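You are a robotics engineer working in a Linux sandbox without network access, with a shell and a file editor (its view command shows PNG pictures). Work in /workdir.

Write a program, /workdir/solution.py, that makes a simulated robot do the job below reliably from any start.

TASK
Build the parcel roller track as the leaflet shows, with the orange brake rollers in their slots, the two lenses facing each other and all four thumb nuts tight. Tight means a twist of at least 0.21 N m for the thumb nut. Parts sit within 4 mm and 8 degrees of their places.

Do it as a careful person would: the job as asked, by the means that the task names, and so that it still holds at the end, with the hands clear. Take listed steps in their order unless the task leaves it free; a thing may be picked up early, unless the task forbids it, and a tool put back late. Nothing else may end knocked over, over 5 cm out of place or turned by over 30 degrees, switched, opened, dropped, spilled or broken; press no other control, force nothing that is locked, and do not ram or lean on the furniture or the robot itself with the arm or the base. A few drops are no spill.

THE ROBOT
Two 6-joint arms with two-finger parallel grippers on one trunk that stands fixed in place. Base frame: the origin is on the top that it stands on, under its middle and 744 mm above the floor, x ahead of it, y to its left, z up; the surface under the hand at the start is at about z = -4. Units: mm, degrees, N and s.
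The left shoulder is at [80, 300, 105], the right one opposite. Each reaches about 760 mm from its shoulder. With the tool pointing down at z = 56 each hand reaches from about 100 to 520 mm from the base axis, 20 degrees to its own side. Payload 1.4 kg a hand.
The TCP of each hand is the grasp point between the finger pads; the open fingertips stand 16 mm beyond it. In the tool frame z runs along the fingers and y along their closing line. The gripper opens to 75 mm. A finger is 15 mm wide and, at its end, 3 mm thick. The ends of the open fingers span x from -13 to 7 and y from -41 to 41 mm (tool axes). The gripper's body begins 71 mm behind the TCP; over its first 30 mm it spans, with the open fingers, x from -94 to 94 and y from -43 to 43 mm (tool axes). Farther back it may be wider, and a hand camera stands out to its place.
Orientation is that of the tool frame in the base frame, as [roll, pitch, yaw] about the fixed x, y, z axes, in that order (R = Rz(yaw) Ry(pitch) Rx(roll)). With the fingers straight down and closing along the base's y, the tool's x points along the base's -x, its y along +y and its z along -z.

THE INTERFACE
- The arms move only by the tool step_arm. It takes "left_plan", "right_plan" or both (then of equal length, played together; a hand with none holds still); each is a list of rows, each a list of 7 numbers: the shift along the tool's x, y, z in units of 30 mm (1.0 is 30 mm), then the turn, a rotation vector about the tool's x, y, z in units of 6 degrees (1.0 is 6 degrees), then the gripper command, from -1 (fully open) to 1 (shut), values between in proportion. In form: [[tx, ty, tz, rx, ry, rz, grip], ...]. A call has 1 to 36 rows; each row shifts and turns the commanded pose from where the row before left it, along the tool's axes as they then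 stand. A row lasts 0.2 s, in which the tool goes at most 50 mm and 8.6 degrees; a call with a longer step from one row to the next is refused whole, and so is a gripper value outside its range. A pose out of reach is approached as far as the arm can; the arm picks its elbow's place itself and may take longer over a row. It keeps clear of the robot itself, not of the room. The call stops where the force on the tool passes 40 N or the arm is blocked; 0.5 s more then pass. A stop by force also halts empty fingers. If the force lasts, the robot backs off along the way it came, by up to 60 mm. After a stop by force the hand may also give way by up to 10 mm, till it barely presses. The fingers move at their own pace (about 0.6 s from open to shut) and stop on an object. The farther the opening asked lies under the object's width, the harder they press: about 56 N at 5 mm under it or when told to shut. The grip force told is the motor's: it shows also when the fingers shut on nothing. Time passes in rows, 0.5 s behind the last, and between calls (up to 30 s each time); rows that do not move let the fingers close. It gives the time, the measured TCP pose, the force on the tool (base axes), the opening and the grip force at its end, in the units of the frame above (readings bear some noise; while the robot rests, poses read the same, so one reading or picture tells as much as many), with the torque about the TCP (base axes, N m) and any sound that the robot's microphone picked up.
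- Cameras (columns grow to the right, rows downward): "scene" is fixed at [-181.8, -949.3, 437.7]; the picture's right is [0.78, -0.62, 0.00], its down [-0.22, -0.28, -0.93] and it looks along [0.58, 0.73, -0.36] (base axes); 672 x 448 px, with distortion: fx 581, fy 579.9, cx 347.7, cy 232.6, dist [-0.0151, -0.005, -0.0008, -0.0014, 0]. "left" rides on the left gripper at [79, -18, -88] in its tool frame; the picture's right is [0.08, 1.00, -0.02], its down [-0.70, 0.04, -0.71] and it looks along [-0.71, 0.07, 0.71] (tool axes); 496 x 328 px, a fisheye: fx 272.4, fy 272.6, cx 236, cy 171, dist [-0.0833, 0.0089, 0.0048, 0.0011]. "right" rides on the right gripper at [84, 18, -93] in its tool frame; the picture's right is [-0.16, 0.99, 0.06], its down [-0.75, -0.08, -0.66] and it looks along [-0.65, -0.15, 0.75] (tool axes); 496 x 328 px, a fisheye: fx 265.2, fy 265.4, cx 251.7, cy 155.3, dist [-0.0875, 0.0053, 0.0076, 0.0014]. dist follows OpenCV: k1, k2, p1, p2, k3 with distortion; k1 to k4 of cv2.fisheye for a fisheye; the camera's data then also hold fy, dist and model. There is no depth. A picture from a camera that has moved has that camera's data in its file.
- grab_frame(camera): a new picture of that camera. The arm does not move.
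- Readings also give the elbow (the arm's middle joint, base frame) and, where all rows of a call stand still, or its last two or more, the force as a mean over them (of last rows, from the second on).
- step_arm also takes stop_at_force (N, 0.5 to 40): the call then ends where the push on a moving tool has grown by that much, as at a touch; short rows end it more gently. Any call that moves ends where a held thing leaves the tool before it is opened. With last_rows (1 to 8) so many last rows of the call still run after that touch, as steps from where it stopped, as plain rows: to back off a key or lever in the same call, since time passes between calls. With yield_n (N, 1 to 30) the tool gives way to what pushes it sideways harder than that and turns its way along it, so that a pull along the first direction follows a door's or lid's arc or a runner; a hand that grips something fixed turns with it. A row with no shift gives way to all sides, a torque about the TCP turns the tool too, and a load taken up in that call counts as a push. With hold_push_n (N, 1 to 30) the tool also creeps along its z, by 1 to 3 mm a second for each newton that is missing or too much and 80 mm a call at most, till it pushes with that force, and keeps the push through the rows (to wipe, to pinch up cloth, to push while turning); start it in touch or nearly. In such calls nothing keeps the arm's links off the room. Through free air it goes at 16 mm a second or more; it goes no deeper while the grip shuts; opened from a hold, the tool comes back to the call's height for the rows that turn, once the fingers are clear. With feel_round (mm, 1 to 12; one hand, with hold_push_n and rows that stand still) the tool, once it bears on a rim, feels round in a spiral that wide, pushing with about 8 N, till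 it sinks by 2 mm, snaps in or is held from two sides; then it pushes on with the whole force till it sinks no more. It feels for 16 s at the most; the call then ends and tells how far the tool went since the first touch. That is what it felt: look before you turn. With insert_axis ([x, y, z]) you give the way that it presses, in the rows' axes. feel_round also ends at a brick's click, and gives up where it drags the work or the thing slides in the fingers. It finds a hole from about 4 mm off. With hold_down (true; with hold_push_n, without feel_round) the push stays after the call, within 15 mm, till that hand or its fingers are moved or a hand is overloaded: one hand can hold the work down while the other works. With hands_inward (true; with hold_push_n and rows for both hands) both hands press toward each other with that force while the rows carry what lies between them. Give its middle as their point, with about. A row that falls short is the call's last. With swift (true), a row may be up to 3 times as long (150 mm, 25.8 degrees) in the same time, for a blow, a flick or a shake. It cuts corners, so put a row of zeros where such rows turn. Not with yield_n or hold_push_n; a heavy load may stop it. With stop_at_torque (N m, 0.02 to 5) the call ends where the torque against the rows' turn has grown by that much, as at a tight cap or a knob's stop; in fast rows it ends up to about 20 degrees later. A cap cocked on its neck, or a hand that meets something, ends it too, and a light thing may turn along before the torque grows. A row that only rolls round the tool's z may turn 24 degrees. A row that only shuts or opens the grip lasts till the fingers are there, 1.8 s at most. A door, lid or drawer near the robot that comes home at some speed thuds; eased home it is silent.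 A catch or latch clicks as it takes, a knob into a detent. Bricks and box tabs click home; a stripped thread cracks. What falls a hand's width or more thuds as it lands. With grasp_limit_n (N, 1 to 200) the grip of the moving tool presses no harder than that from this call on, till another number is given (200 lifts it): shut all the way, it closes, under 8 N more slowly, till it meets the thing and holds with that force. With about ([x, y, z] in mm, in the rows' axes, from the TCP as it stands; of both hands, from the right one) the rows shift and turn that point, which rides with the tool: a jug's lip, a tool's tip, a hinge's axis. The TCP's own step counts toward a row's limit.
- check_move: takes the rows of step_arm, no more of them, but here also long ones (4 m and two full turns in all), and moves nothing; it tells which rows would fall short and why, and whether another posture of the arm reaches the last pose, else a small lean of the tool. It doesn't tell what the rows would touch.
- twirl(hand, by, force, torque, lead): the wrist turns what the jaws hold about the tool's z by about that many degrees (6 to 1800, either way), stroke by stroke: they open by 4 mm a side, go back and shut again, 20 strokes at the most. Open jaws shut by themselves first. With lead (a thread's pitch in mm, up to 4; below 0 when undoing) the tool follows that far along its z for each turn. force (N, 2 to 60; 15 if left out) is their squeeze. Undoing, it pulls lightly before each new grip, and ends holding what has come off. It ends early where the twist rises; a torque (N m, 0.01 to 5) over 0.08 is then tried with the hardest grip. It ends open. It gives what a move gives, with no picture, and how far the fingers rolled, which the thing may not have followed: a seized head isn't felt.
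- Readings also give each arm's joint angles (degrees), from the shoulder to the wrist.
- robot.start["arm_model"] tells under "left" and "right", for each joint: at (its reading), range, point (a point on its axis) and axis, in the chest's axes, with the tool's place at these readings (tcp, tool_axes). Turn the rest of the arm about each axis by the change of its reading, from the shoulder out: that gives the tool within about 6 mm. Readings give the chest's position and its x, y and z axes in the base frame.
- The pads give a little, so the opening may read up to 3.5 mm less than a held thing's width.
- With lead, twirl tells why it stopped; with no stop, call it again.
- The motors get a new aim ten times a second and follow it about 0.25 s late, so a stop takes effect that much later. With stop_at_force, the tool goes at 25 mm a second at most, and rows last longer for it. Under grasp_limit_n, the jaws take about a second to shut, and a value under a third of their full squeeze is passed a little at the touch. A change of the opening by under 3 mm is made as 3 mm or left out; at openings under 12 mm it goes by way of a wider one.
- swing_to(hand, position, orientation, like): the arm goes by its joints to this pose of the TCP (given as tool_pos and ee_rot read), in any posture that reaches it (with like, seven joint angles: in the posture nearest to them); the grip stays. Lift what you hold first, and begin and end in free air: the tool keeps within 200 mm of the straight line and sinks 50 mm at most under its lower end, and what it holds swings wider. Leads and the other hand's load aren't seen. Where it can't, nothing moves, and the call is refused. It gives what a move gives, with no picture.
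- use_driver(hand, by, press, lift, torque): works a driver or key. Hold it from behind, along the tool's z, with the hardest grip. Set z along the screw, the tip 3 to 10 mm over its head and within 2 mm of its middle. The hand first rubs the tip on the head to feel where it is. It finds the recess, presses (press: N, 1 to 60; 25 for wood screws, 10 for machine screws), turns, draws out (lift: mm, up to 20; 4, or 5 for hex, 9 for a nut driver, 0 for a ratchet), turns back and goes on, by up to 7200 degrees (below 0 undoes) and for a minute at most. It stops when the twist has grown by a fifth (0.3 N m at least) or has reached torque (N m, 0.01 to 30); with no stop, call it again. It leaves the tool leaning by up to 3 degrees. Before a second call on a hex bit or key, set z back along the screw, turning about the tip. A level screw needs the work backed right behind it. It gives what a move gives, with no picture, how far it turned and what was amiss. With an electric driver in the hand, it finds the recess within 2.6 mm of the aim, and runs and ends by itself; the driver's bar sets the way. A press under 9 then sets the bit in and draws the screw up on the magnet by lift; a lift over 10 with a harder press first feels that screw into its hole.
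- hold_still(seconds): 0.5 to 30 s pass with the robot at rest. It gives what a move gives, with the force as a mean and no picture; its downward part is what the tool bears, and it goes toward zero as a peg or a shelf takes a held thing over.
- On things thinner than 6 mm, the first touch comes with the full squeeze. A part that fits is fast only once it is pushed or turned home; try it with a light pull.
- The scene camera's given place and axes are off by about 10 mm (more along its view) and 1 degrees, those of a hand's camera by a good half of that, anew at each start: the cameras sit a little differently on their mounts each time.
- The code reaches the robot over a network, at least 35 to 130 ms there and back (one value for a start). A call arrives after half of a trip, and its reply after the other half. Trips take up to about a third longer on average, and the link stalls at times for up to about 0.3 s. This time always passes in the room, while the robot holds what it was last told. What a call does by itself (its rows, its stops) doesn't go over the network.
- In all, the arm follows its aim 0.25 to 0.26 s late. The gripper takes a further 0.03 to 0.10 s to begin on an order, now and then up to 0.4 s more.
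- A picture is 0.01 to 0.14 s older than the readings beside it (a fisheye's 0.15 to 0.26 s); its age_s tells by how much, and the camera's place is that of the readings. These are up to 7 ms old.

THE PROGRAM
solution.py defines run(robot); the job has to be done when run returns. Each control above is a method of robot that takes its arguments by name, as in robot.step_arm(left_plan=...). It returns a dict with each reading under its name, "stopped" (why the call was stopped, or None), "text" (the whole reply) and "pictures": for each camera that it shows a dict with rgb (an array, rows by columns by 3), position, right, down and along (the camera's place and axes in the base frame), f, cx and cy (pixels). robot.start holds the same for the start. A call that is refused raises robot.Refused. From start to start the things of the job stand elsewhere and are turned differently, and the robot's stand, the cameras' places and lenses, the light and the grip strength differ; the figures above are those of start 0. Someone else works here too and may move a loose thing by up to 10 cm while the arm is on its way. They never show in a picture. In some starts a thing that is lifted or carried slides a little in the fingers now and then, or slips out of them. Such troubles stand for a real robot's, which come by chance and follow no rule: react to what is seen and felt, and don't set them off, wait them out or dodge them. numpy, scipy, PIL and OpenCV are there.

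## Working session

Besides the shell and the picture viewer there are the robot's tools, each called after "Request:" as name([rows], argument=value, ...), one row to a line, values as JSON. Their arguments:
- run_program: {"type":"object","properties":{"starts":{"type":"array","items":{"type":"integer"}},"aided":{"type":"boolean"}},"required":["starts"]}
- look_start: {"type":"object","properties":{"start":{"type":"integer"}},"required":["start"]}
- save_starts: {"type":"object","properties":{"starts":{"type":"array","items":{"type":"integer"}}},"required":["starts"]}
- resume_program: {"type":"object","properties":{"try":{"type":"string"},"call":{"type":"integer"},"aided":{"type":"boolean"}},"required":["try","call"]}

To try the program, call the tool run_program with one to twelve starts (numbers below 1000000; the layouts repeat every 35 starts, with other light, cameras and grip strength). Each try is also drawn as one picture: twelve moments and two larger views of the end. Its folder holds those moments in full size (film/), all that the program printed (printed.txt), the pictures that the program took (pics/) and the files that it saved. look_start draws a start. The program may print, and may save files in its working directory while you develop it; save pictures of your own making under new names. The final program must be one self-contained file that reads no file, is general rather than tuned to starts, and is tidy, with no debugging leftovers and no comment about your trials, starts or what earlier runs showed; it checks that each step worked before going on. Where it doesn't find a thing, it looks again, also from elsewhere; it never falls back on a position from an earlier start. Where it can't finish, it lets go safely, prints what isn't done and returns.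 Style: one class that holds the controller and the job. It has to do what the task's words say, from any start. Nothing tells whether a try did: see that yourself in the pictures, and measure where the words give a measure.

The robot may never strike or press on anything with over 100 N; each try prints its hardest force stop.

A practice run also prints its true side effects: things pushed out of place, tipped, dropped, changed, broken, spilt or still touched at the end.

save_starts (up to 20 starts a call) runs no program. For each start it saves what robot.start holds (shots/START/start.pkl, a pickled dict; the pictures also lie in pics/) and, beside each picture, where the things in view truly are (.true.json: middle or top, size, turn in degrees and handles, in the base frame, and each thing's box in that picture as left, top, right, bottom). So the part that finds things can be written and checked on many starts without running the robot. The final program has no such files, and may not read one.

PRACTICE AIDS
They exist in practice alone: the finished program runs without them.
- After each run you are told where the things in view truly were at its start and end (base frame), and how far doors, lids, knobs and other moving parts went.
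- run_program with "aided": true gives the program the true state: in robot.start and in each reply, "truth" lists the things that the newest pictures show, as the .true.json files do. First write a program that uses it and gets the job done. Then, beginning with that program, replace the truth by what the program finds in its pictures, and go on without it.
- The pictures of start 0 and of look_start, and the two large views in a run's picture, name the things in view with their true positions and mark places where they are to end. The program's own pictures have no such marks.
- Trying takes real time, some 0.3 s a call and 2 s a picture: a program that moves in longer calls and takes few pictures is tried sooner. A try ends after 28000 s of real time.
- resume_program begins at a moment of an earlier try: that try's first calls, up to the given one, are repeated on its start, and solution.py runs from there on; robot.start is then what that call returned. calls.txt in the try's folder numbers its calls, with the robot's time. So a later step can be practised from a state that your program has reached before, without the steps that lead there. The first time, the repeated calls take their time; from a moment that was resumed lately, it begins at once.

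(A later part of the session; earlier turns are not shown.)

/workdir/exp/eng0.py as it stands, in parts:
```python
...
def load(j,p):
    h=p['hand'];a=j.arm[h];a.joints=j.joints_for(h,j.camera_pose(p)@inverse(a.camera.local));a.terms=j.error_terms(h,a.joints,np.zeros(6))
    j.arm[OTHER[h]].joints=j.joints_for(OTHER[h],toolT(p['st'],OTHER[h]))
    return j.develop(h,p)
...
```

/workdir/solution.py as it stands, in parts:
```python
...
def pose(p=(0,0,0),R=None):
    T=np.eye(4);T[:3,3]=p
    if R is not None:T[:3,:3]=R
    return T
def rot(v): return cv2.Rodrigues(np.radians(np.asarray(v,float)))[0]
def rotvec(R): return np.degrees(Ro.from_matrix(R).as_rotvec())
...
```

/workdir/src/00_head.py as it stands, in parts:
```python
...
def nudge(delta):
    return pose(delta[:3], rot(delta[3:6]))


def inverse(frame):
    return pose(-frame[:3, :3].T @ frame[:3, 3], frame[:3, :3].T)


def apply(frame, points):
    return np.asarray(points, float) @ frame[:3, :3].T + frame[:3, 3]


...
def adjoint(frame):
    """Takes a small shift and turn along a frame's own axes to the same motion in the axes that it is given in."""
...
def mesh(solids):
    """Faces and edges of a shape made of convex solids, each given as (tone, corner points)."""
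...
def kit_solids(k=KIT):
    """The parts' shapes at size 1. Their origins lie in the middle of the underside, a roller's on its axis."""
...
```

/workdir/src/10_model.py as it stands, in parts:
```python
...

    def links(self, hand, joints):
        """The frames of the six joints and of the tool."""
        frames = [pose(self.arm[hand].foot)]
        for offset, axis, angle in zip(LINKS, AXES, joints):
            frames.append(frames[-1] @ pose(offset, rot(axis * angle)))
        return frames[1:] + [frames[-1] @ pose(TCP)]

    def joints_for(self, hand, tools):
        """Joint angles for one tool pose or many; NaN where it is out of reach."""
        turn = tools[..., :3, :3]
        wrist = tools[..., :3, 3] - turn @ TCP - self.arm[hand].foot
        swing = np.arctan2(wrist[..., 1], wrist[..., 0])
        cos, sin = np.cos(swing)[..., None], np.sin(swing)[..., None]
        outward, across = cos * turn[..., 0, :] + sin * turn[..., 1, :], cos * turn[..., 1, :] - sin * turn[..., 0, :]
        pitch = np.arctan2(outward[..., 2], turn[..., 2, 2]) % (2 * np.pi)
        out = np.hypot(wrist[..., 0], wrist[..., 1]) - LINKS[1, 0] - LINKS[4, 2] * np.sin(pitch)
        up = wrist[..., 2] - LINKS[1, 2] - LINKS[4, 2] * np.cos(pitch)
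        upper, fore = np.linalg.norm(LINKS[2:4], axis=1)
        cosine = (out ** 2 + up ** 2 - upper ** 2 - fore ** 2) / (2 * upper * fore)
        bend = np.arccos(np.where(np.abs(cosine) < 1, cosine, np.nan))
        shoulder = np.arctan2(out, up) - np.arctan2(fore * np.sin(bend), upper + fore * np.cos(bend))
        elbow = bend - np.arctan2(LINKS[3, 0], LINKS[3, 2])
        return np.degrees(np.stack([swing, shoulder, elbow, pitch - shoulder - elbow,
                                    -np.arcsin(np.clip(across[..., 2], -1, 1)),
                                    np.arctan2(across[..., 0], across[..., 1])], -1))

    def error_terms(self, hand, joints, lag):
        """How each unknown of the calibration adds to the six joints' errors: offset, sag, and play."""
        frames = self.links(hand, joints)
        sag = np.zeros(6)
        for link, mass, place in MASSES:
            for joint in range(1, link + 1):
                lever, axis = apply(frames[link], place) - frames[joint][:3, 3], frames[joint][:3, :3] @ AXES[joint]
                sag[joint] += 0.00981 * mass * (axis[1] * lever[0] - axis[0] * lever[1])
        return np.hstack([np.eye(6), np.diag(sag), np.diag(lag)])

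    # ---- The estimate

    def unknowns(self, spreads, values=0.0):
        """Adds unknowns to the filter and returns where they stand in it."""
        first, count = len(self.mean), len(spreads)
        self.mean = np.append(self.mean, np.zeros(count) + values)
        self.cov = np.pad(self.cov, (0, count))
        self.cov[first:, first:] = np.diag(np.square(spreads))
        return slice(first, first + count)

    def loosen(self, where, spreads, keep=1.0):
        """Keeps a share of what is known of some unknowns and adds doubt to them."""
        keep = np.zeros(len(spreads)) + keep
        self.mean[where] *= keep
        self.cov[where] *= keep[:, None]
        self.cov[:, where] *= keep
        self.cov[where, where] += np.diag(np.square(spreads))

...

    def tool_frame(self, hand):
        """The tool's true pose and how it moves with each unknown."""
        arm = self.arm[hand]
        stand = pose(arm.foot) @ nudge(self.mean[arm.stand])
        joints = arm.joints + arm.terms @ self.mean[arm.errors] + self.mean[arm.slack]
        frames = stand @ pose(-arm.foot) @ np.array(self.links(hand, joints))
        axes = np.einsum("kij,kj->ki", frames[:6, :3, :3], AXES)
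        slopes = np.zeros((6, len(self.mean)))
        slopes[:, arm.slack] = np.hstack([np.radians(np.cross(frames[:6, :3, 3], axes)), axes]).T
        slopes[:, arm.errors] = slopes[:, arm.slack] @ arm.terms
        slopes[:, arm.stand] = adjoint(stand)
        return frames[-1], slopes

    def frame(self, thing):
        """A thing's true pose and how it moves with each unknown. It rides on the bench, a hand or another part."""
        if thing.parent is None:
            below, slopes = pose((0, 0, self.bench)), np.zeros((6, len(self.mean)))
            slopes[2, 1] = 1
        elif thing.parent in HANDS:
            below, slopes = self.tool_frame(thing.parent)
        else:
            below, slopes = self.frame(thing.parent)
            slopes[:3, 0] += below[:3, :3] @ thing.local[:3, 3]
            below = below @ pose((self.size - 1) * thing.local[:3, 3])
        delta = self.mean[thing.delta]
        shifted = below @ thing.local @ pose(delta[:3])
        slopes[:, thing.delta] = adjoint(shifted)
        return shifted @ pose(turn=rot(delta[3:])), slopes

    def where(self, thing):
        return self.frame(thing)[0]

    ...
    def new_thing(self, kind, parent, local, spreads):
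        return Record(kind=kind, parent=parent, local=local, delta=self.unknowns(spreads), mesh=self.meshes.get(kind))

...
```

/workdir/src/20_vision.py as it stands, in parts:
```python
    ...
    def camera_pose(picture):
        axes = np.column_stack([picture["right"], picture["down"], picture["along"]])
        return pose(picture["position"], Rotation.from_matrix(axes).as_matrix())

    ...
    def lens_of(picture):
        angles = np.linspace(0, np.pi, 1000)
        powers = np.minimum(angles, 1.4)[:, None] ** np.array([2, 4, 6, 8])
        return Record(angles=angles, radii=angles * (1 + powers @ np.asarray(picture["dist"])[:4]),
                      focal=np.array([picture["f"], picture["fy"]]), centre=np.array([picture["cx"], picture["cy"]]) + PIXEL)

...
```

```bash
cd /workdir; python3 - <<'E'
s=open('src/10_model.py').read()
a=s.index('    def links(');b=s.index('    def joints_for(')
s=s[:a]+'''    def links(self, hand, joints):
        """The frames of the six joints and of the tool, for one set of joint angles or many."""
        frames = [pose(self.arm[hand].foot)]
        for offset, axis, angle in zip(LINKS, AXES, np.radians(joints).T[..., None, None]):
            cross = np.zeros((4, 4))
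            cross[:3, :3] = np.cross(np.eye(3), axis)
            frames.append(frames[-1] @ (pose(offset) + np.sin(angle) * cross + (1 - np.cos(angle)) * (cross @ cross)))
        return frames[1:] + [frames[-1] @ pose(TCP)]

'''+s[b:]
a=s.index('    def error_terms(');b=s.index('    # ---- The estimate')
s=s[:a]+'''    def weight_torques(self, hand, joints):
        frames, torques = self.links(hand, joints), np.zeros(6)
        for link, mass, place in MASSES:
            for joint in range(1, link + 1):
                lever, axis = apply(frames[link], place) - frames[joint][:3, 3], frames[joint][:3, :3] @ AXES[joint]
                torques[joint] += 0.00981 * mass * (axis[1] * lever[0] - axis[0] * lever[1])
        return torques

    def stand(self, hand):
        """Takes the arm from where it is read to stand to where it truly stands."""
        arm = self.arm[hand]
        return pose(arm.foot) @ nudge(self.mean[arm.stand]) @ pose(-arm.foot)

    def posture(self, hand):
        """The true joint angles."""
        arm = self.arm[hand]
        return arm.joints + arm.sag - PLAY * arm.play + self.mean[arm.offsets] + self.mean[arm.slack]

    def posture_for(self, hand, tools):
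        """The true joint angles for true tool poses; NaN where the arm can't take them."""
        joints = self.joints_for(hand, inverse(self.stand(hand)) @ tools)
        return np.where(self.leeway(hand, joints)[..., None] >= 0, joints, np.nan)

    def leeway(self, hand, joints):
        """How far true joint angles stay from the nearest limit."""
        offsets = self.mean[self.arm[hand].offsets]
        return np.minimum(joints - np.maximum(offsets, 0) - LIMITS[0], LIMITS[1] - joints + np.minimum(offsets, 0)).min(-1)

'''+s[b:]
a=s.index('    def tool_frame(');b=s.index('    def frame(')
s=s[:a]+'''    def tool_frame(self, hand):
        """The tool's true pose and how it moves with each unknown."""
        arm, stand = self.arm[hand], self.stand(hand)
        frames = stand @ np.array(self.links(hand, self.posture(hand)))
        axes = np.einsum("kij,kj->ki", frames[:6, :3, :3], AXES)
        slopes = np.zeros((6, len(self.mean)))
        slopes[:, arm.slack] = slopes[:, arm.offsets] = np.hstack([np.radians(np.cross(frames[:6, :3, 3], axes)), axes]).T
        slopes[:, arm.stand] = adjoint(stand @ pose(arm.foot))
        return frames[-1], slopes

'''+s[b:]
open('src/10_model.py','w').write(s)
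s=open('src/20_vision.py').read().replace(' + PIXEL)',')');open('src/20_vision.py','w').write(s)
E
cat > src/05_init.py <<'E'


class Trouble(Exception):
    """A step did not work."""


class Job:
    def __init__(self, robot):
        self.robot, self.random = robot, np.random.default_rng(0)
        self.meshes = {kind: mesh(solids) for kind, solids in kit_solids().items()}
        self.mean, self.cov = np.zeros(0), np.zeros((0, 0))
        self.unknowns([0.05, 5], [1, -5])
        self.parts, self.arm = [], {}
        for hand in HANDS:
            tool = self.tool_reading(robot.start, hand)
            arm = self.arm[hand] = Record(foot=np.array([60.0, 300 * SIDE[hand], 0]), aim=tool, grip=-1.0, held=None,
                                          width=FULL_OPENING, play=np.zeros(6), lead=np.outer([-1, 1], FRICTION))
            arm.joints = self.joints_for(hand, tool)
            arm.offsets, arm.slack = self.unknowns([0.7, 0.7, 0.7, 2.5, 2, 2.5]), self.unknowns(SLACK)
            arm.stand = self.unknowns([7, 3.5, 3, 0.25, 0.3, 0], [0, 0, 0, 0, -1.1, 0])
            mount = inverse(tool) @ self.camera_pose(robot.start["pictures"][hand])
            arm.camera = self.new_thing("camera", hand, mount, [5, 4, 7, 0.5, 0.6, 0.4])
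            self.read(hand, tool)
E
cat > src/30_motion.py <<'E'

    # ---- Moving

    @staticmethod
    def tool_reading(reply, hand):
        return pose(reply[hand + "_tool_pos"], Rotation.from_euler("xyz", reply[hand + "_ee_rot"], degrees=True).as_matrix())

    def read(self, hand, tool):
        arm, joints = self.arm[hand], self.joints_for(hand, tool)
        moved = joints - arm.joints
        moved *= np.abs(moved) > 0.06
        arm.joints, arm.sag = joints, SAG * self.weight_torques(hand, joints)
        arm.play = np.clip(arm.play + moved / PLAY, -1, 1)
        keep = np.exp(-np.abs(moved).max() / 25 - np.minimum(np.abs(moved) / 2, 0.15))
        self.loosen(arm.slack, SLACK * np.sqrt(1 - keep ** 2), keep)

    def order(self, control, **arguments):
        reply = getattr(self.robot, control)(**arguments)
        for hand, arm in self.arm.items():
            self.read(hand, self.tool_reading(reply, hand))
            arm.width = reply[hand + "_width"]
        return reply

    def send(self, hand, commands, **options):
        """Commands joint angles one after the other. Tells whether the robot went through them all."""
        arm, rows = self.arm[hand], []
        for goal in self.links(hand, commands)[-1]:
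            step = inverse(arm.aim) @ goal
            for left in range(int(max(np.linalg.norm(step[:3, 3]) / 49, np.linalg.norm(rotvec(step[:3, :3])) / 8.4)) + 1, 0, -1):
                step = inverse(arm.aim) @ goal
                step = np.append(step[:3, 3], rotvec(step[:3, :3])) / left
                arm.aim = arm.aim @ nudge(step)
                rows.append([*(step / np.repeat([30, 6], 3)).tolist(), arm.grip])
        for first in range(0, len(rows), 36):
            reply = self.order("step_arm", **{hand + "_plan": rows[first:first + 36]}, **options)
            if reply["stopped"] or "out of reach" in reply["text"]:
                return False
        return True

    def follow(self, hand, postures, rest=1):
        """Goes through true joint angles. Each joint's command runs ahead by what its friction takes."""
        arm, last, commands = self.arm[hand], self.posture(hand), []
        command, shift = self.joints_for(hand, arm.aim), arm.joints - PLAY * arm.play - last
        way, travel = np.zeros(6), np.zeros(6)
        for joints in postures:
            moving = np.abs(joints - last) > 0.04
            way, travel = np.where(moving, np.sign(joints - last), way), travel + moving * np.abs(joints - last)
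            command = np.where(moving, joints + shift + PLAY * way + np.where(way < 0, *arm.lead), command)
            last = np.where(moving, joints, last)
            commands.append(command)
        went = self.send(hand, np.array(commands + [command] * rest))
        arm.play = np.where(travel > 1.5, way, arm.play)
        arm.lead = np.where([way < 0, way > 0], command - arm.joints, arm.lead)
        self.note("follow", hand=hand, way=way, travel=travel, lead=command - arm.joints, q=arm.joints, err=postures[-1] - self.posture(hand))  # DEV
        return went
E
mkdir -p dev; cat > dev/common.py <<'E'


import pickle, time, traceback, sys, os
np.set_printoptions(precision=2, suppress=True, linewidth=200)
KN = {'track base': 'base', 'slotted rail': 'rail', 'guide bar': 'bar', 'roller': 'roller', 'brake roller': 'brake', 'end stop': 'stop', 'light sensor': 'sensor', 'reflector': 'reflector', 'thumb nut': 'nut'}


class Spy:
    def __init__(s, robot):
        s.r, s.start, s.Refused, s.log, s.truth = robot, robot.start, robot.Refused, [], robot.start.get('truth')

    def __getattr__(s, name):
        def f(**k):
            try: r = getattr(s.r, name)(**k)
            except s.Refused as e:
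                s.log.append((name, k, str(e))); print(len(s.log), 'REFUSED', name, str(e)[:200]); raise
            s.log.append((name, k, {a: b for a, b in r.items() if a != 'pictures'})); s.truth = r.get('truth', s.truth); s.last = r
            extra = {a: b for a, b in r.items() if b is not None and not a.startswith(('left_', 'right_', 'chest')) and a not in ('t', 'text', 'pictures', 'truth')}
            if extra and name != 'grab_frame': print(len(s.log), name, str(extra)[:400])
            return r
        return f


class Dev(Job):
    def __init__(self, robot):
        self.notes = []
        super().__init__(Spy(robot))

    def note(self, what, **k): self.notes.append(dict(what=what, call=len(self.robot.log), tag=getattr(self, 'tag', ''), **k))
    def report(self, *a): pass
    def save(self): pickle.dump(dict(log=self.robot.log, notes=self.notes, start={a: b for a, b in self.robot.start.items() if a != 'pictures'}), open('rec.pkl', 'wb'))


def run(robot):
    j = Dev(robot)
    try: main(j)
    except Exception: traceback.print_exc(file=sys.stdout)
    j.save()
E
cat > build.py <<'E'
import sys,glob
s=''.join(open(f).read() for f in sorted(glob.glob('src/*.py')))
if sys.argv[1]=='final': s=''.join(l for l in s.splitlines(True) if not l.rstrip().endswith('# DEV'))
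else: s+=''.join(open(f'dev/{n}.py').read() for n in ['common']+sys.argv[1:])
compile(s,'solution.py','exec');open('solution.py','w').write(s)
E
cat > dev/e1.py <<'E'
DOWN=np.diag([-1.,1,-1])
def main(j):
    rng=np.random.default_rng(3)
    for h in HANDS:
        for n in range(7):
            while 1:
                az=rng.uniform(-40,30)*SIDE[h];r=rng.uniform(250,450);R=rot([0,0,az+rng.uniform(-100,100)])@DOWN@rot([0,rng.uniform(-20,20),0])
                P=lambda z:pose(j.arm[h].foot+[r*np.cos(np.radians(az)),r*np.sin(np.radians(az)),z],R)
                if np.isfinite(j.posture_for(h,np.array([P(115),P(150)]))).all():break
            q0,q1=j.posture(h),j.posture_for(h,P(150));N=int(np.abs(q1-q0).max()/4)+3
            u=(1-np.cos(np.linspace(0,np.pi,N)[1:]))/2;j.tag='go';j.follow(h,q0+(q1-q0)*u[:,None]);out=[]
            def err(z):
                T=j.tool(h);e=np.r_[T[:3,3]-P(z)[:3,3],rotvec(T[:3,:3]@R.T)];j.note('err',e=e,hand=h)
            err(150)
            for k,z in enumerate((135,128,128,128,124,120,120,120)):
                j.tag=k;q0,q1=j.posture(h),j.posture_for(h,P(z));j.follow(h,np.array([(q0+q1)/2,q1]),rest=2);err(z)
            j.tag='hold';j.order('hold_still',seconds=4);err(120)
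        T=j.links(h,j.arm[h].joints)[-1]
        j.order('swing_to',hand=h,position=T[:3,3].tolist(),orientation=Rotation.from_matrix(T[:3,:3]).as_euler('xyz',degrees=True).tolist());j.arm[h].aim=T
        q=j.posture(h)
        for d in(-3,0,-3,0):
            j.tag='sync';j.follow(h,np.array([q+d]),rest=3);print(h,j.notes[-1]['lead'])
E
python3 build.py e1
```

```text
(no output)
```

Request:
run_program(starts=[11,12,28], aided=true)

```text
start 11: the program ran to its end; ended at 284 s after 150 calls; force stops 0; side effects: none; picture: runs/008_start11/film.png
truly, at the start (base frame, mm): track base middle [298.0, -90.0, 40.0], turned -88.0 degrees; slotted rail middle [436.0, 57.0, 17.0], turned -79.0 degrees; guide bar middle [496.0, 135.0, 10.0], turned -87.0 degrees; slotted rail middle [439.0, -302.0, 17.0], turned -84.0 degrees; guide bar middle [497.0, -301.0, 10.0], turned -84.0 degrees; roller middle [274.0, 342.0, 19.0], turned -88.0 degrees; roller middle [308.0, -522.0, 19.0], turned -84.0 degrees; roller middle [277.0, 226.0, 19.0], turned -88.0 degrees; roller middle [289.0, -349.0, 19.0], turned -84.0 degrees; brake roller middle [278.0, 168.0, 19.0], turned -88.0 degrees; roller middle [302.0, -465.0, 19.0], turned -84.0 degrees; brake roller middle [275.0, 284.0, 19.0], turned -88.0 degrees; roller middle [296.0, -407.0, 19.0], turned -84.0 degrees; end stop middle [374.0, -617.0, 43.0], turned 98.0 degrees; light sensor middle [215.0, 413.0, 25.0], turned 64.0 degrees; reflector middle [396.0, 363.0, 25.0], turned 131.0 degrees
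truly, at the end (base frame, mm): track base middle [298.0, -90.0, 40.0], turned -88.0 degrees; slotted rail middle [436.0, 57.0, 17.0], turned -79.0 degrees; guide bar middle [496.0, 135.0, 10.0], turned -87.0 degrees; slotted rail middle [439.0, -302.0, 17.0], turned -84.0 degrees; guide bar middle [497.0, -301.0, 10.0], turned -84.0 degrees; roller middle [274.0, 342.0, 19.0], turned -88.0 degrees; roller middle [308.0, -522.0, 19.0], turned -84.0 degrees; roller middle [277.0, 226.0, 19.0], turned -88.0 degrees; roller middle [289.0, -349.0, 19.0], turned -84.0 degrees; brake roller middle [278.0, 168.0, 19.0], turned -88.0 degrees; roller middle [302.0, -465.0, 19.0], turned -84.0 degrees; brake roller middle [275.0, 284.0, 19.0], turned -88.0 degrees; roller middle [296.0, -407.0, 19.0], turned -84.0 degrees; end stop middle [374.0, -617.0, 43.0], turned 98.0 degrees; light sensor middle [215.0, 413.0, 25.0], turned 64.0 degrees; reflector middle [396.0, 363.0, 25.0], turned 131.0 degrees
 joints allow a turn about the tool's z of": [120.0, -120.0]}
119 step_arm {"right joints allow a turn about the tool's z of": [120.0, -120.0]}
120 step_arm {"right joints allow a turn about the tool's z of": [120.0, -120.0]}
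121 step_arm {"right joints allow a turn about the tool's z of": [120.0, -120.0]}
122 step_arm {"right joints allow a turn about the tool's z of": [120.0, -120.0]}
123 step_arm {"right joints allow a turn about the tool's z of": [120.0, -120.0]}
124 step_arm {"right joints allow a turn about the tool's z of": [120.0, -120.0]}
126 step_arm {"right joints allow a turn about the tool's z of": [180.0, -60.0]}
127 step_arm {"right joints allow a turn about the tool's z of": [180.0, -60.0]}
128 step_arm {"right joints allow a turn about the tool's z of": [180.0, -60.0]}
129 step_arm {"right joints allow a turn about the tool's z of": [180.0, -60.0]}
130 step_arm {"right joints allow a turn about the tool's z of": [180.0, -60.0]}
131 step_arm {"right joints allow a turn about the tool's z of": [180.0, -60.0]}
132 step_arm {"right joints allow a turn about the tool's z of": [180.0, -60.0]}
133 step_arm {"right joints allow a turn about the tool's z of": [180.0, -60.0]}
134 step_arm {"right joints allow a turn about the tool's z of": [180.0, -60.0]}
136 step_arm {"right joints allow a turn about the tool's z of": [210.0, -40.0]}
137 step_arm {"right joints allow a turn about the tool's z of": [210.0, -30.0]}
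138 step_arm {"right joints allow a turn about the tool's z of": [200.0, -40.0]}
139 step_arm {"right joints allow a turn about the tool's z of": [210.0, -40.0]}
140 step_arm {"right joints allow a turn about the tool's z of": [210.0, -30.0]}
141 step_arm {"right joints allow a turn about the tool's z of": [210.0, -30.0]}
142 step_arm {"right joints allow a turn about the tool's z of": [200.0, -40.0]}
143 step_arm {"right joints allow a turn about the tool's z of": [200.0, -40.0]}
144 step_arm {"right joints allow a turn about the tool's z of": [210.0, -30.0]}
147 step_arm {"right joints allow a turn about the tool's z of": [210.0, -30.0]}
right [-0.35 -1.28 -0.12 -1.25 -0.83 -0.84]
148 step_arm {"right joints allow a turn about the tool's z of": [200.0, -40.0]}
right [0.72 0.56 0.41 1.02 0.76 1.13]
149 step_arm {"right joints allow a turn about the tool's z of": [210.0, -30.0]}
right [-0.18 -0.85 -0.76 -0.97 -0.52 -0.9 ]
150 step_arm {"right joints allow a turn about the tool's z of": [200.0, -40.0]}
right [0.39 0.72 0.12 1.21 0.52 0.82]

start 12: the program ran to its end; ended at 281 s after 150 calls; force stops 0; side effects: none; picture: runs/008_start12/film.png
truly, at the start (base frame, mm): track base middle [310.0, -28.0, 37.0], turned -81.0 degrees; slotted rail middle [425.0, 151.0, 14.0], turned -87.0 degrees; guide bar middle [482.0, 231.0, 6.0], turned -85.0 degrees; slotted rail middle [495.0, -225.0, 14.0], turned -73.0 degrees; guide bar middle [546.0, -200.0, 6.0], turned -81.0 degrees; roller middle [217.0, 409.0, 16.0], turned -97.0 degrees; roller middle [383.0, -441.0, 16.0], turned -82.0 degrees; roller middle [201.0, 293.0, 16.0], turned -97.0 degrees; roller middle [358.0, -266.0, 16.0], turned -82.0 degrees; brake roller middle [194.0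, 234.0, 16.0], turned -97.0 degrees; roller middle [375.0, -383.0, 16.0], turned -82.0 degrees; brake roller middle [209.0, 351.0, 16.0], turned -97.0 degrees; roller middle [366.0, -324.0, 16.0], turned -82.0 degrees; end stop middle [401.0, -538.0, 40.0], turned 64.0 degrees; light sensor middle [537.0, 346.0, 22.0], turned -106.0 degrees; reflector middle [296.0, 491.0, 22.0], turned 105.0 degrees
truly, at the end (base frame, mm): track base middle [310.0, -28.0, 37.0], turned -81.0 degrees; slotted rail middle [425.0, 151.0, 14.0], turned -87.0 degrees; guide bar middle [482.0, 231.0, 6.0], turned -85.0 degrees; slotted rail middle [495.0, -225.0, 14.0], turned -73.0 degrees; guide bar middle [546.0, -200.0, 6.0], turned -81.0 degrees; roller middle [217.0, 409.0, 16.0], turned -97.0 degrees; roller middle [383.0, -441.0, 16.0], turned -82.0 degrees; roller middle [201.0, 293.0, 16.0], turned -97.0 degrees; roller middle [358.0, -266.0, 16.0], turned -82.0 degrees; brake roller middle [194.0, 234.0, 16.0], turned -97.0 degrees; roller middle [375.0, -383.0, 16.0], turned -82.0 degrees; brake roller middle [209.0, 351.0, 16.0], turned -97.0 degrees; roller middle [366.0, -324.0, 16.0], turned -82.0 degrees; end stop middle [401.0, -538.0, 40.0], turned 64.0 degrees; light sensor middle [537.0, 346.0, 22.0], turned -106.0 degrees; reflector middle [296.0, 491.0, 22.0], turned 105.0 degrees
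 joints allow a turn about the tool's z of": [120.0, -120.0]}
119 step_arm {"right joints allow a turn about the tool's z of": [120.0, -120.0]}
120 step_arm {"right joints allow a turn about the tool's z of": [120.0, -120.0]}
121 step_arm {"right joints allow a turn about the tool's z of": [120.0, -120.0]}
122 step_arm {"right joints allow a turn about the tool's z of": [120.0, -120.0]}
123 step_arm {"right joints allow a turn about the tool's z of": [120.0, -120.0]}
124 step_arm {"right joints allow a turn about the tool's z of": [120.0, -120.0]}
126 step_arm {"right joints allow a turn about the tool's z of": [180.0, -60.0]}
127 step_arm {"right joints allow a turn about the tool's z of": [180.0, -60.0]}
128 step_arm {"right joints allow a turn about the tool's z of": [180.0, -60.0]}
129 step_arm {"right joints allow a turn about the tool's z of": [180.0, -60.0]}
130 step_arm {"right joints allow a turn about the tool's z of": [180.0, -60.0]}
131 step_arm {"right joints allow a turn about the tool's z of": [180.0, -60.0]}
132 step_arm {"right joints allow a turn about the tool's z of": [180.0, -60.0]}
133 step_arm {"right joints allow a turn about the tool's z of": [180.0, -60.0]}
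134 step_arm {"right joints allow a turn about the tool's z of": [180.0, -60.0]}
136 step_arm {"right joints allow a turn about the tool's z of": [210.0, -40.0]}
137 step_arm {"right joints allow a turn about the tool's z of": [210.0, -30.0]}
138 step_arm {"right joints allow a turn about the tool's z of": [200.0, -40.0]}
139 step_arm {"right joints allow a turn about the tool's z of": [200.0, -40.0]}
140 step_arm {"right joints allow a turn about the tool's z of": [210.0, -30.0]}
141 step_arm {"right joints allow a turn about the tool's z of": [200.0, -40.0]}
142 step_arm {"right joints allow a turn about the tool's z of": [200.0, -40.0]}
143 step_arm {"right joints allow a turn about the tool's z of": [210.0, -40.0]}
144 step_arm {"right joints allow a turn about the tool's z of": [210.0, -40.0]}
147 step_arm {"right joints allow a turn about the tool's z of": [210.0, -30.0]}
right [-0.38 -0.7  -1.01 -0.78 -0.81 -0.73]
148 step_arm {"right joints allow a turn about the tool's z of": [200.0, -40.0]}
right [0.33 0.53 0.69 0.83 0.72 0.68]
149 step_arm {"right joints allow a turn about the tool's z of": [210.0, -30.0]}
right [-0.27 -0.85 -0.83 -0.96 -0.79 -0.68]
150 step_arm {"right joints allow a turn about the tool's z of": [200.0, -40.0]}
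right [0.32 0.28 1.1  0.57 0.85 0.92]

start 28: the program ran to its end; ended at 284 s after 150 calls; force stops 0; side effects: none; picture: runs/008_start28/film.png
truly, at the start (base frame, mm): track base middle [320.0, -7.0, 39.0], turned -99.0 degrees; slotted rail middle [486.0, 200.0, 16.0], turned -101.0 degrees; guide bar middle [538.0, 168.0, 9.0], turned -104.0 degrees; slotted rail middle [415.0, -176.0, 16.0], turned -101.0 degrees; guide bar middle [458.0, -194.0, 9.0], turned -99.0 degrees; roller middle [363.0, 449.0, 19.0], turned -88.0 degrees; roller middle [225.0, -411.0, 19.0], turned -98.0 degrees; roller middle [368.0, 334.0, 19.0], turned -88.0 degrees; roller middle [250.0, -239.0, 19.0], turned -98.0 degrees; brake roller middle [370.0, 276.0, 19.0], turned -88.0 degrees; roller middle [233.0, -354.0, 19.0], turned -98.0 degrees; brake roller middle [365.0, 391.0, 19.0], turned -88.0 degrees; roller middle [242.0, -296.0, 19.0], turned -98.0 degrees; end stop middle [255.0, -502.0, 42.0], turned 90.0 degrees; light sensor middle [414.0, 524.0, 24.0], turned 109.0 degrees; reflector middle [510.0, 418.0, 24.0], turned 81.0 degrees
truly, at the end (base frame, mm): track base middle [320.0, -7.0, 39.0], turned -99.0 degrees; slotted rail middle [486.0, 200.0, 16.0], turned -101.0 degrees; guide bar middle [538.0, 168.0, 9.0], turned -104.0 degrees; slotted rail middle [415.0, -176.0, 16.0], turned -101.0 degrees; guide bar middle [458.0, -194.0, 9.0], turned -99.0 degrees; roller middle [363.0, 449.0, 19.0], turned -88.0 degrees; roller middle [225.0, -411.0, 19.0], turned -98.0 degrees; roller middle [368.0, 334.0, 19.0], turned -88.0 degrees; roller middle [250.0, -239.0, 19.0], turned -98.0 degrees; brake roller middle [370.0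, 276.0, 19.0], turned -88.0 degrees; roller middle [233.0, -354.0, 19.0], turned -98.0 degrees; brake roller middle [365.0, 391.0, 19.0], turned -88.0 degrees; roller middle [242.0, -296.0, 19.0], turned -98.0 degrees; end stop middle [255.0, -502.0, 42.0], turned 90.0 degrees; light sensor middle [414.0, 524.0, 24.0], turned 109.0 degrees; reflector middle [510.0, 418.0, 24.0], turned 81.0 degrees
 joints allow a turn about the tool's z of": [120.0, -120.0]}
119 step_arm {"right joints allow a turn about the tool's z of": [120.0, -120.0]}
120 step_arm {"right joints allow a turn about the tool's z of": [120.0, -120.0]}
121 step_arm {"right joints allow a turn about the tool's z of": [120.0, -120.0]}
122 step_arm {"right joints allow a turn about the tool's z of": [120.0, -120.0]}
123 step_arm {"right joints allow a turn about the tool's z of": [120.0, -120.0]}
124 step_arm {"right joints allow a turn about the tool's z of": [120.0, -120.0]}
126 step_arm {"right joints allow a turn about the tool's z of": [180.0, -60.0]}
127 step_arm {"right joints allow a turn about the tool's z of": [180.0, -60.0]}
128 step_arm {"right joints allow a turn about the tool's z of": [180.0, -60.0]}
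129 step_arm {"right joints allow a turn about the tool's z of": [180.0, -60.0]}
130 step_arm {"right joints allow a turn about the tool's z of": [180.0, -60.0]}
131 step_arm {"right joints allow a turn about the tool's z of": [180.0, -60.0]}
132 step_arm {"right joints allow a turn about the tool's z of": [180.0, -60.0]}
133 step_arm {"right joints allow a turn about the tool's z of": [180.0, -60.0]}
134 step_arm {"right joints allow a turn about the tool's z of": [180.0, -60.0]}
136 step_arm {"right joints allow a turn about the tool's z of": [210.0, -40.0]}
137 step_arm {"right joints allow a turn about the tool's z of": [210.0, -30.0]}
138 step_arm {"right joints allow a turn about the tool's z of": [200.0, -40.0]}
139 step_arm {"right joints allow a turn about the tool's z of": [210.0, -30.0]}
140 step_arm {"right joints allow a turn about the tool's z of": [200.0, -40.0]}
141 step_arm {"right joints allow a turn about the tool's z of": [200.0, -40.0]}
142 step_arm {"right joints allow a turn about the tool's z of": [210.0, -40.0]}
143 step_arm {"right joints allow a turn about the tool's z of": [210.0, -40.0]}
144 step_arm {"right joints allow a turn about the tool's z of": [210.0, -30.0]}
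147 step_arm {"right joints allow a turn about the tool's z of": [210.0, -30.0]}
right [-0.3  -1.08 -0.74 -0.59 -0.74 -0.88]
148 step_arm {"right joints allow a turn about the tool's z of": [200.0, -40.0]}
right [0.58 0.58 0.52 0.87 0.66 1.06]
149 step_arm {"right joints allow a turn about the tool's z of": [210.0, -30.0]}
right [-0.26 -1.09 -0.24 -0.86 -0.7  -0.73]
150 step_arm {"right joints allow a turn about the tool's z of": [200.0, -40.0]}
right [0.43 0.65 0.64 0.64 0.88 0.77]
```

```bash
cd /workdir; sed -i "s/and a not in ('t', 'text', 'pictures', 'truth')}/and a not in ('t', 'text', 'pictures', 'truth') and 'allow a turn' not in a}/" dev/common.py; cat > exp/an4.py <<'E'
import pickle,numpy as np,glob,sys
np.set_printoptions(precision=2,suppress=True,linewidth=200)
N=[]
for f in glob.glob(f'runs/{sys.argv[1]}_*/rec.pkl'): N+=pickle.load(open(f,'rb'))['notes']
for tag in dict.fromkeys(n['tag'] for n in N):
    E=np.array([n['e'] for n in N if n['what']=='err' and n['tag']==tag]);F=[n for n in N if n['what']=='follow' and n['tag']==tag]
    if len(E):print(tag,np.sqrt((E**2).mean(0)),*([np.sqrt(np.mean([n['err']**2 for n in F],0)),np.mean([n['err']*n['way'] for n in F],0)] if F else []))
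F=[n for n in N if n['what']=='follow']
for k in (0,1,2,3,5):
  for o in (9,27):
    print(k,' | '.join(f"{n['way'][k]*n['travel'][k]:5.2f} l{n['lead'][k]:5.2f} e{n['err'][k]:5.2f}" for n in F[o:o+9]))
E
python3 exp/an4.py 008
```

```text
go [1.3  0.75 1.54 0.18 0.35 0.28] [0.13 0.22 0.33 0.28 0.16 0.28] [-0.02 -0.03  0.    0.07  0.07  0.15]
0 [1.04 0.64 1.71 0.16 0.29 0.25] [0.1  0.26 0.4  0.28 0.15 0.25] [-0.    0.02  0.01  0.01 -0.05 -0.17]
1 [0.56 0.51 1.17 0.13 0.17 0.19] [0.1  0.17 0.3  0.22 0.11 0.16] [-0.03 -0.02  0.01 -0.04 -0.01 -0.02]
2 [0.73 0.63 1.06 0.12 0.22 0.16] [0.11 0.16 0.2  0.23 0.12 0.16] [-0.   -0.01 -0.   -0.07 -0.   -0.05]
3 [0.62 0.61 1.04 0.13 0.19 0.17] [0.11 0.15 0.23 0.17 0.1  0.15] [-0.02  0.   -0.1  -0.02 -0.   -0.02]
4 [0.66 0.6  1.21 0.17 0.2  0.15] [0.11 0.18 0.28 0.23 0.17 0.17] [-0.02 -0.04  0.13  0.12 -0.04 -0.05]
5 [0.59 0.57 0.99 0.13 0.17 0.13] [0.1  0.17 0.24 0.22 0.12 0.14] [-0.   -0.01 -0.03 -0.05 -0.    0.02]
6 [0.71 0.66 1.04 0.13 0.16 0.14] [0.1  0.11 0.23 0.19 0.11 0.14] [ 0.   -0.01 -0.07 -0.05 -0.01 -0.04]
7 [0.69 0.67 0.96 0.14 0.21 0.15] [0.1  0.13 0.2  0.19 0.11 0.14] [-0.   -0.03 -0.01 -0.01 -0.02 -0.02]
hold [0.69 0.67 0.96 0.14 0.21 0.15]
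0 -7.58 l-0.28 e 0.07 |  0.05 l 0.50 e 0.05 |  0.00 l 0.44 e 0.02 |  0.00 l 0.46 e 0.04 |  0.04 l 0.53 e 0.02 |  0.00 l 0.49 e-0.03 |  0.00 l 0.48 e-0.03 |  0.00 l 0.45 e-0.07 | -0.07 l-0.40 e-0.07
0 -26.28 l-0.30 e 0.15 |  0.14 l 0.42 e 0.08 |  0.07 l 0.45 e 0.03 |  0.00 l 0.42 e-0.00 |  0.00 l 0.41 e-0.02 |  0.00 l 0.46 e 0.03 |  0.00 l 0.40 e-0.03 |  0.00 l 0.23 e-0.20 | -0.20 l-0.35 e-0.06
1 -1.35 l-1.27 e 0.02 | -0.28 l-1.28 e-0.01 | -0.08 l-1.04 e 0.24 |  0.24 l 1.24 e 0.11 |  0.11 l 1.18 e-0.06 | -0.08 l-1.15 e-0.08 | -0.09 l-1.19 e-0.03 |  0.00 l-1.22 e-0.06 | -0.06 l-0.87 e 0.32
1 17.72 l 1.36 e 0.05 | -0.71 l-1.32 e-0.62 | -0.87 l-1.52 e-0.20 | -0.20 l-1.66 e-0.14 | -0.14 l-1.28 e 0.39 |  0.27 l 1.24 e-0.12 | -0.22 l-1.29 e-0.01 |  0.00 l-1.32 e-0.04 | -0.04 l-1.20 e 0.09
2 -7.07 l-1.05 e 0.40 |  4.19 l 1.05 e 0.24 |  1.92 l 0.48 e-0.57 | -0.57 l-1.58 e-0.53 | -0.53 l-1.42 e 0.16 |  1.09 l 0.82 e 0.34 |  1.26 l 0.71 e-0.11 | -0.11 l-1.33 e 0.10 |  0.10 l 0.44 e-0.27
2 -31.48 l-1.59 e-0.49 |  4.11 l 0.22 e-0.27 |  1.71 l 0.66 e 0.44 |  0.44 l 0.85 e 0.19 |  0.19 l 0.42 e-0.44 |  0.65 l 0.11 e-0.30 |  0.75 l 0.33 e 0.22 |  0.22 l 0.56 e 0.23 |  0.23 l 0.46 e-0.10
3 -7.63 l-0.84 e-0.41 | -3.90 l-1.02 e-0.18 | -1.79 l-0.53 e 0.50 |  0.50 l 0.98 e 0.34 |  0.34 l 0.81 e-0.18 | -1.09 l-0.78 e-0.26 | -1.17 l-0.66 e 0.12 |  0.12 l 0.66 e-0.14 | -0.14 l-0.52 e 0.14
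3  6.63 l 0.85 e 0.09 | -3.75 l-0.46 e-0.06 | -1.78 l-0.56 e-0.11 | -0.11 l-0.65 e-0.09 | -0.09 l-0.56 e 0.09 | -0.88 l-0.55 e 0.01 | -0.95 l-0.42 e 0.12 |  0.12 l 0.79 e-0.05 | -0.05 l-0.42 e-0.00
5 55.73 l 0.93 e 0.15 |  0.12 l 0.78 e-0.16 | -0.17 l-0.74 e-0.14 | -0.14 l-0.77 e-0.03 |  0.00 l-0.79 e-0.05 | -0.06 l-0.77 e 0.00 |  0.00 l-0.77 e-0.00 |  0.00 l-0.70 e 0.06 |  0.06 l 0.94 e 0.06
5 -55.38 l-1.03 e-0.22 | -0.24 l-0.84 e 0.20 |  0.19 l 0.73 e-0.24 | -0.24 l-0.99 e-0.15 | -0.15 l-0.97 e 0.02 |  0.00 l-0.68 e 0.31 |  0.31 l 0.62 e-0.12 | -0.12 l-1.12 e-0.12 | -0.12 l-0.90 e 0.23
```

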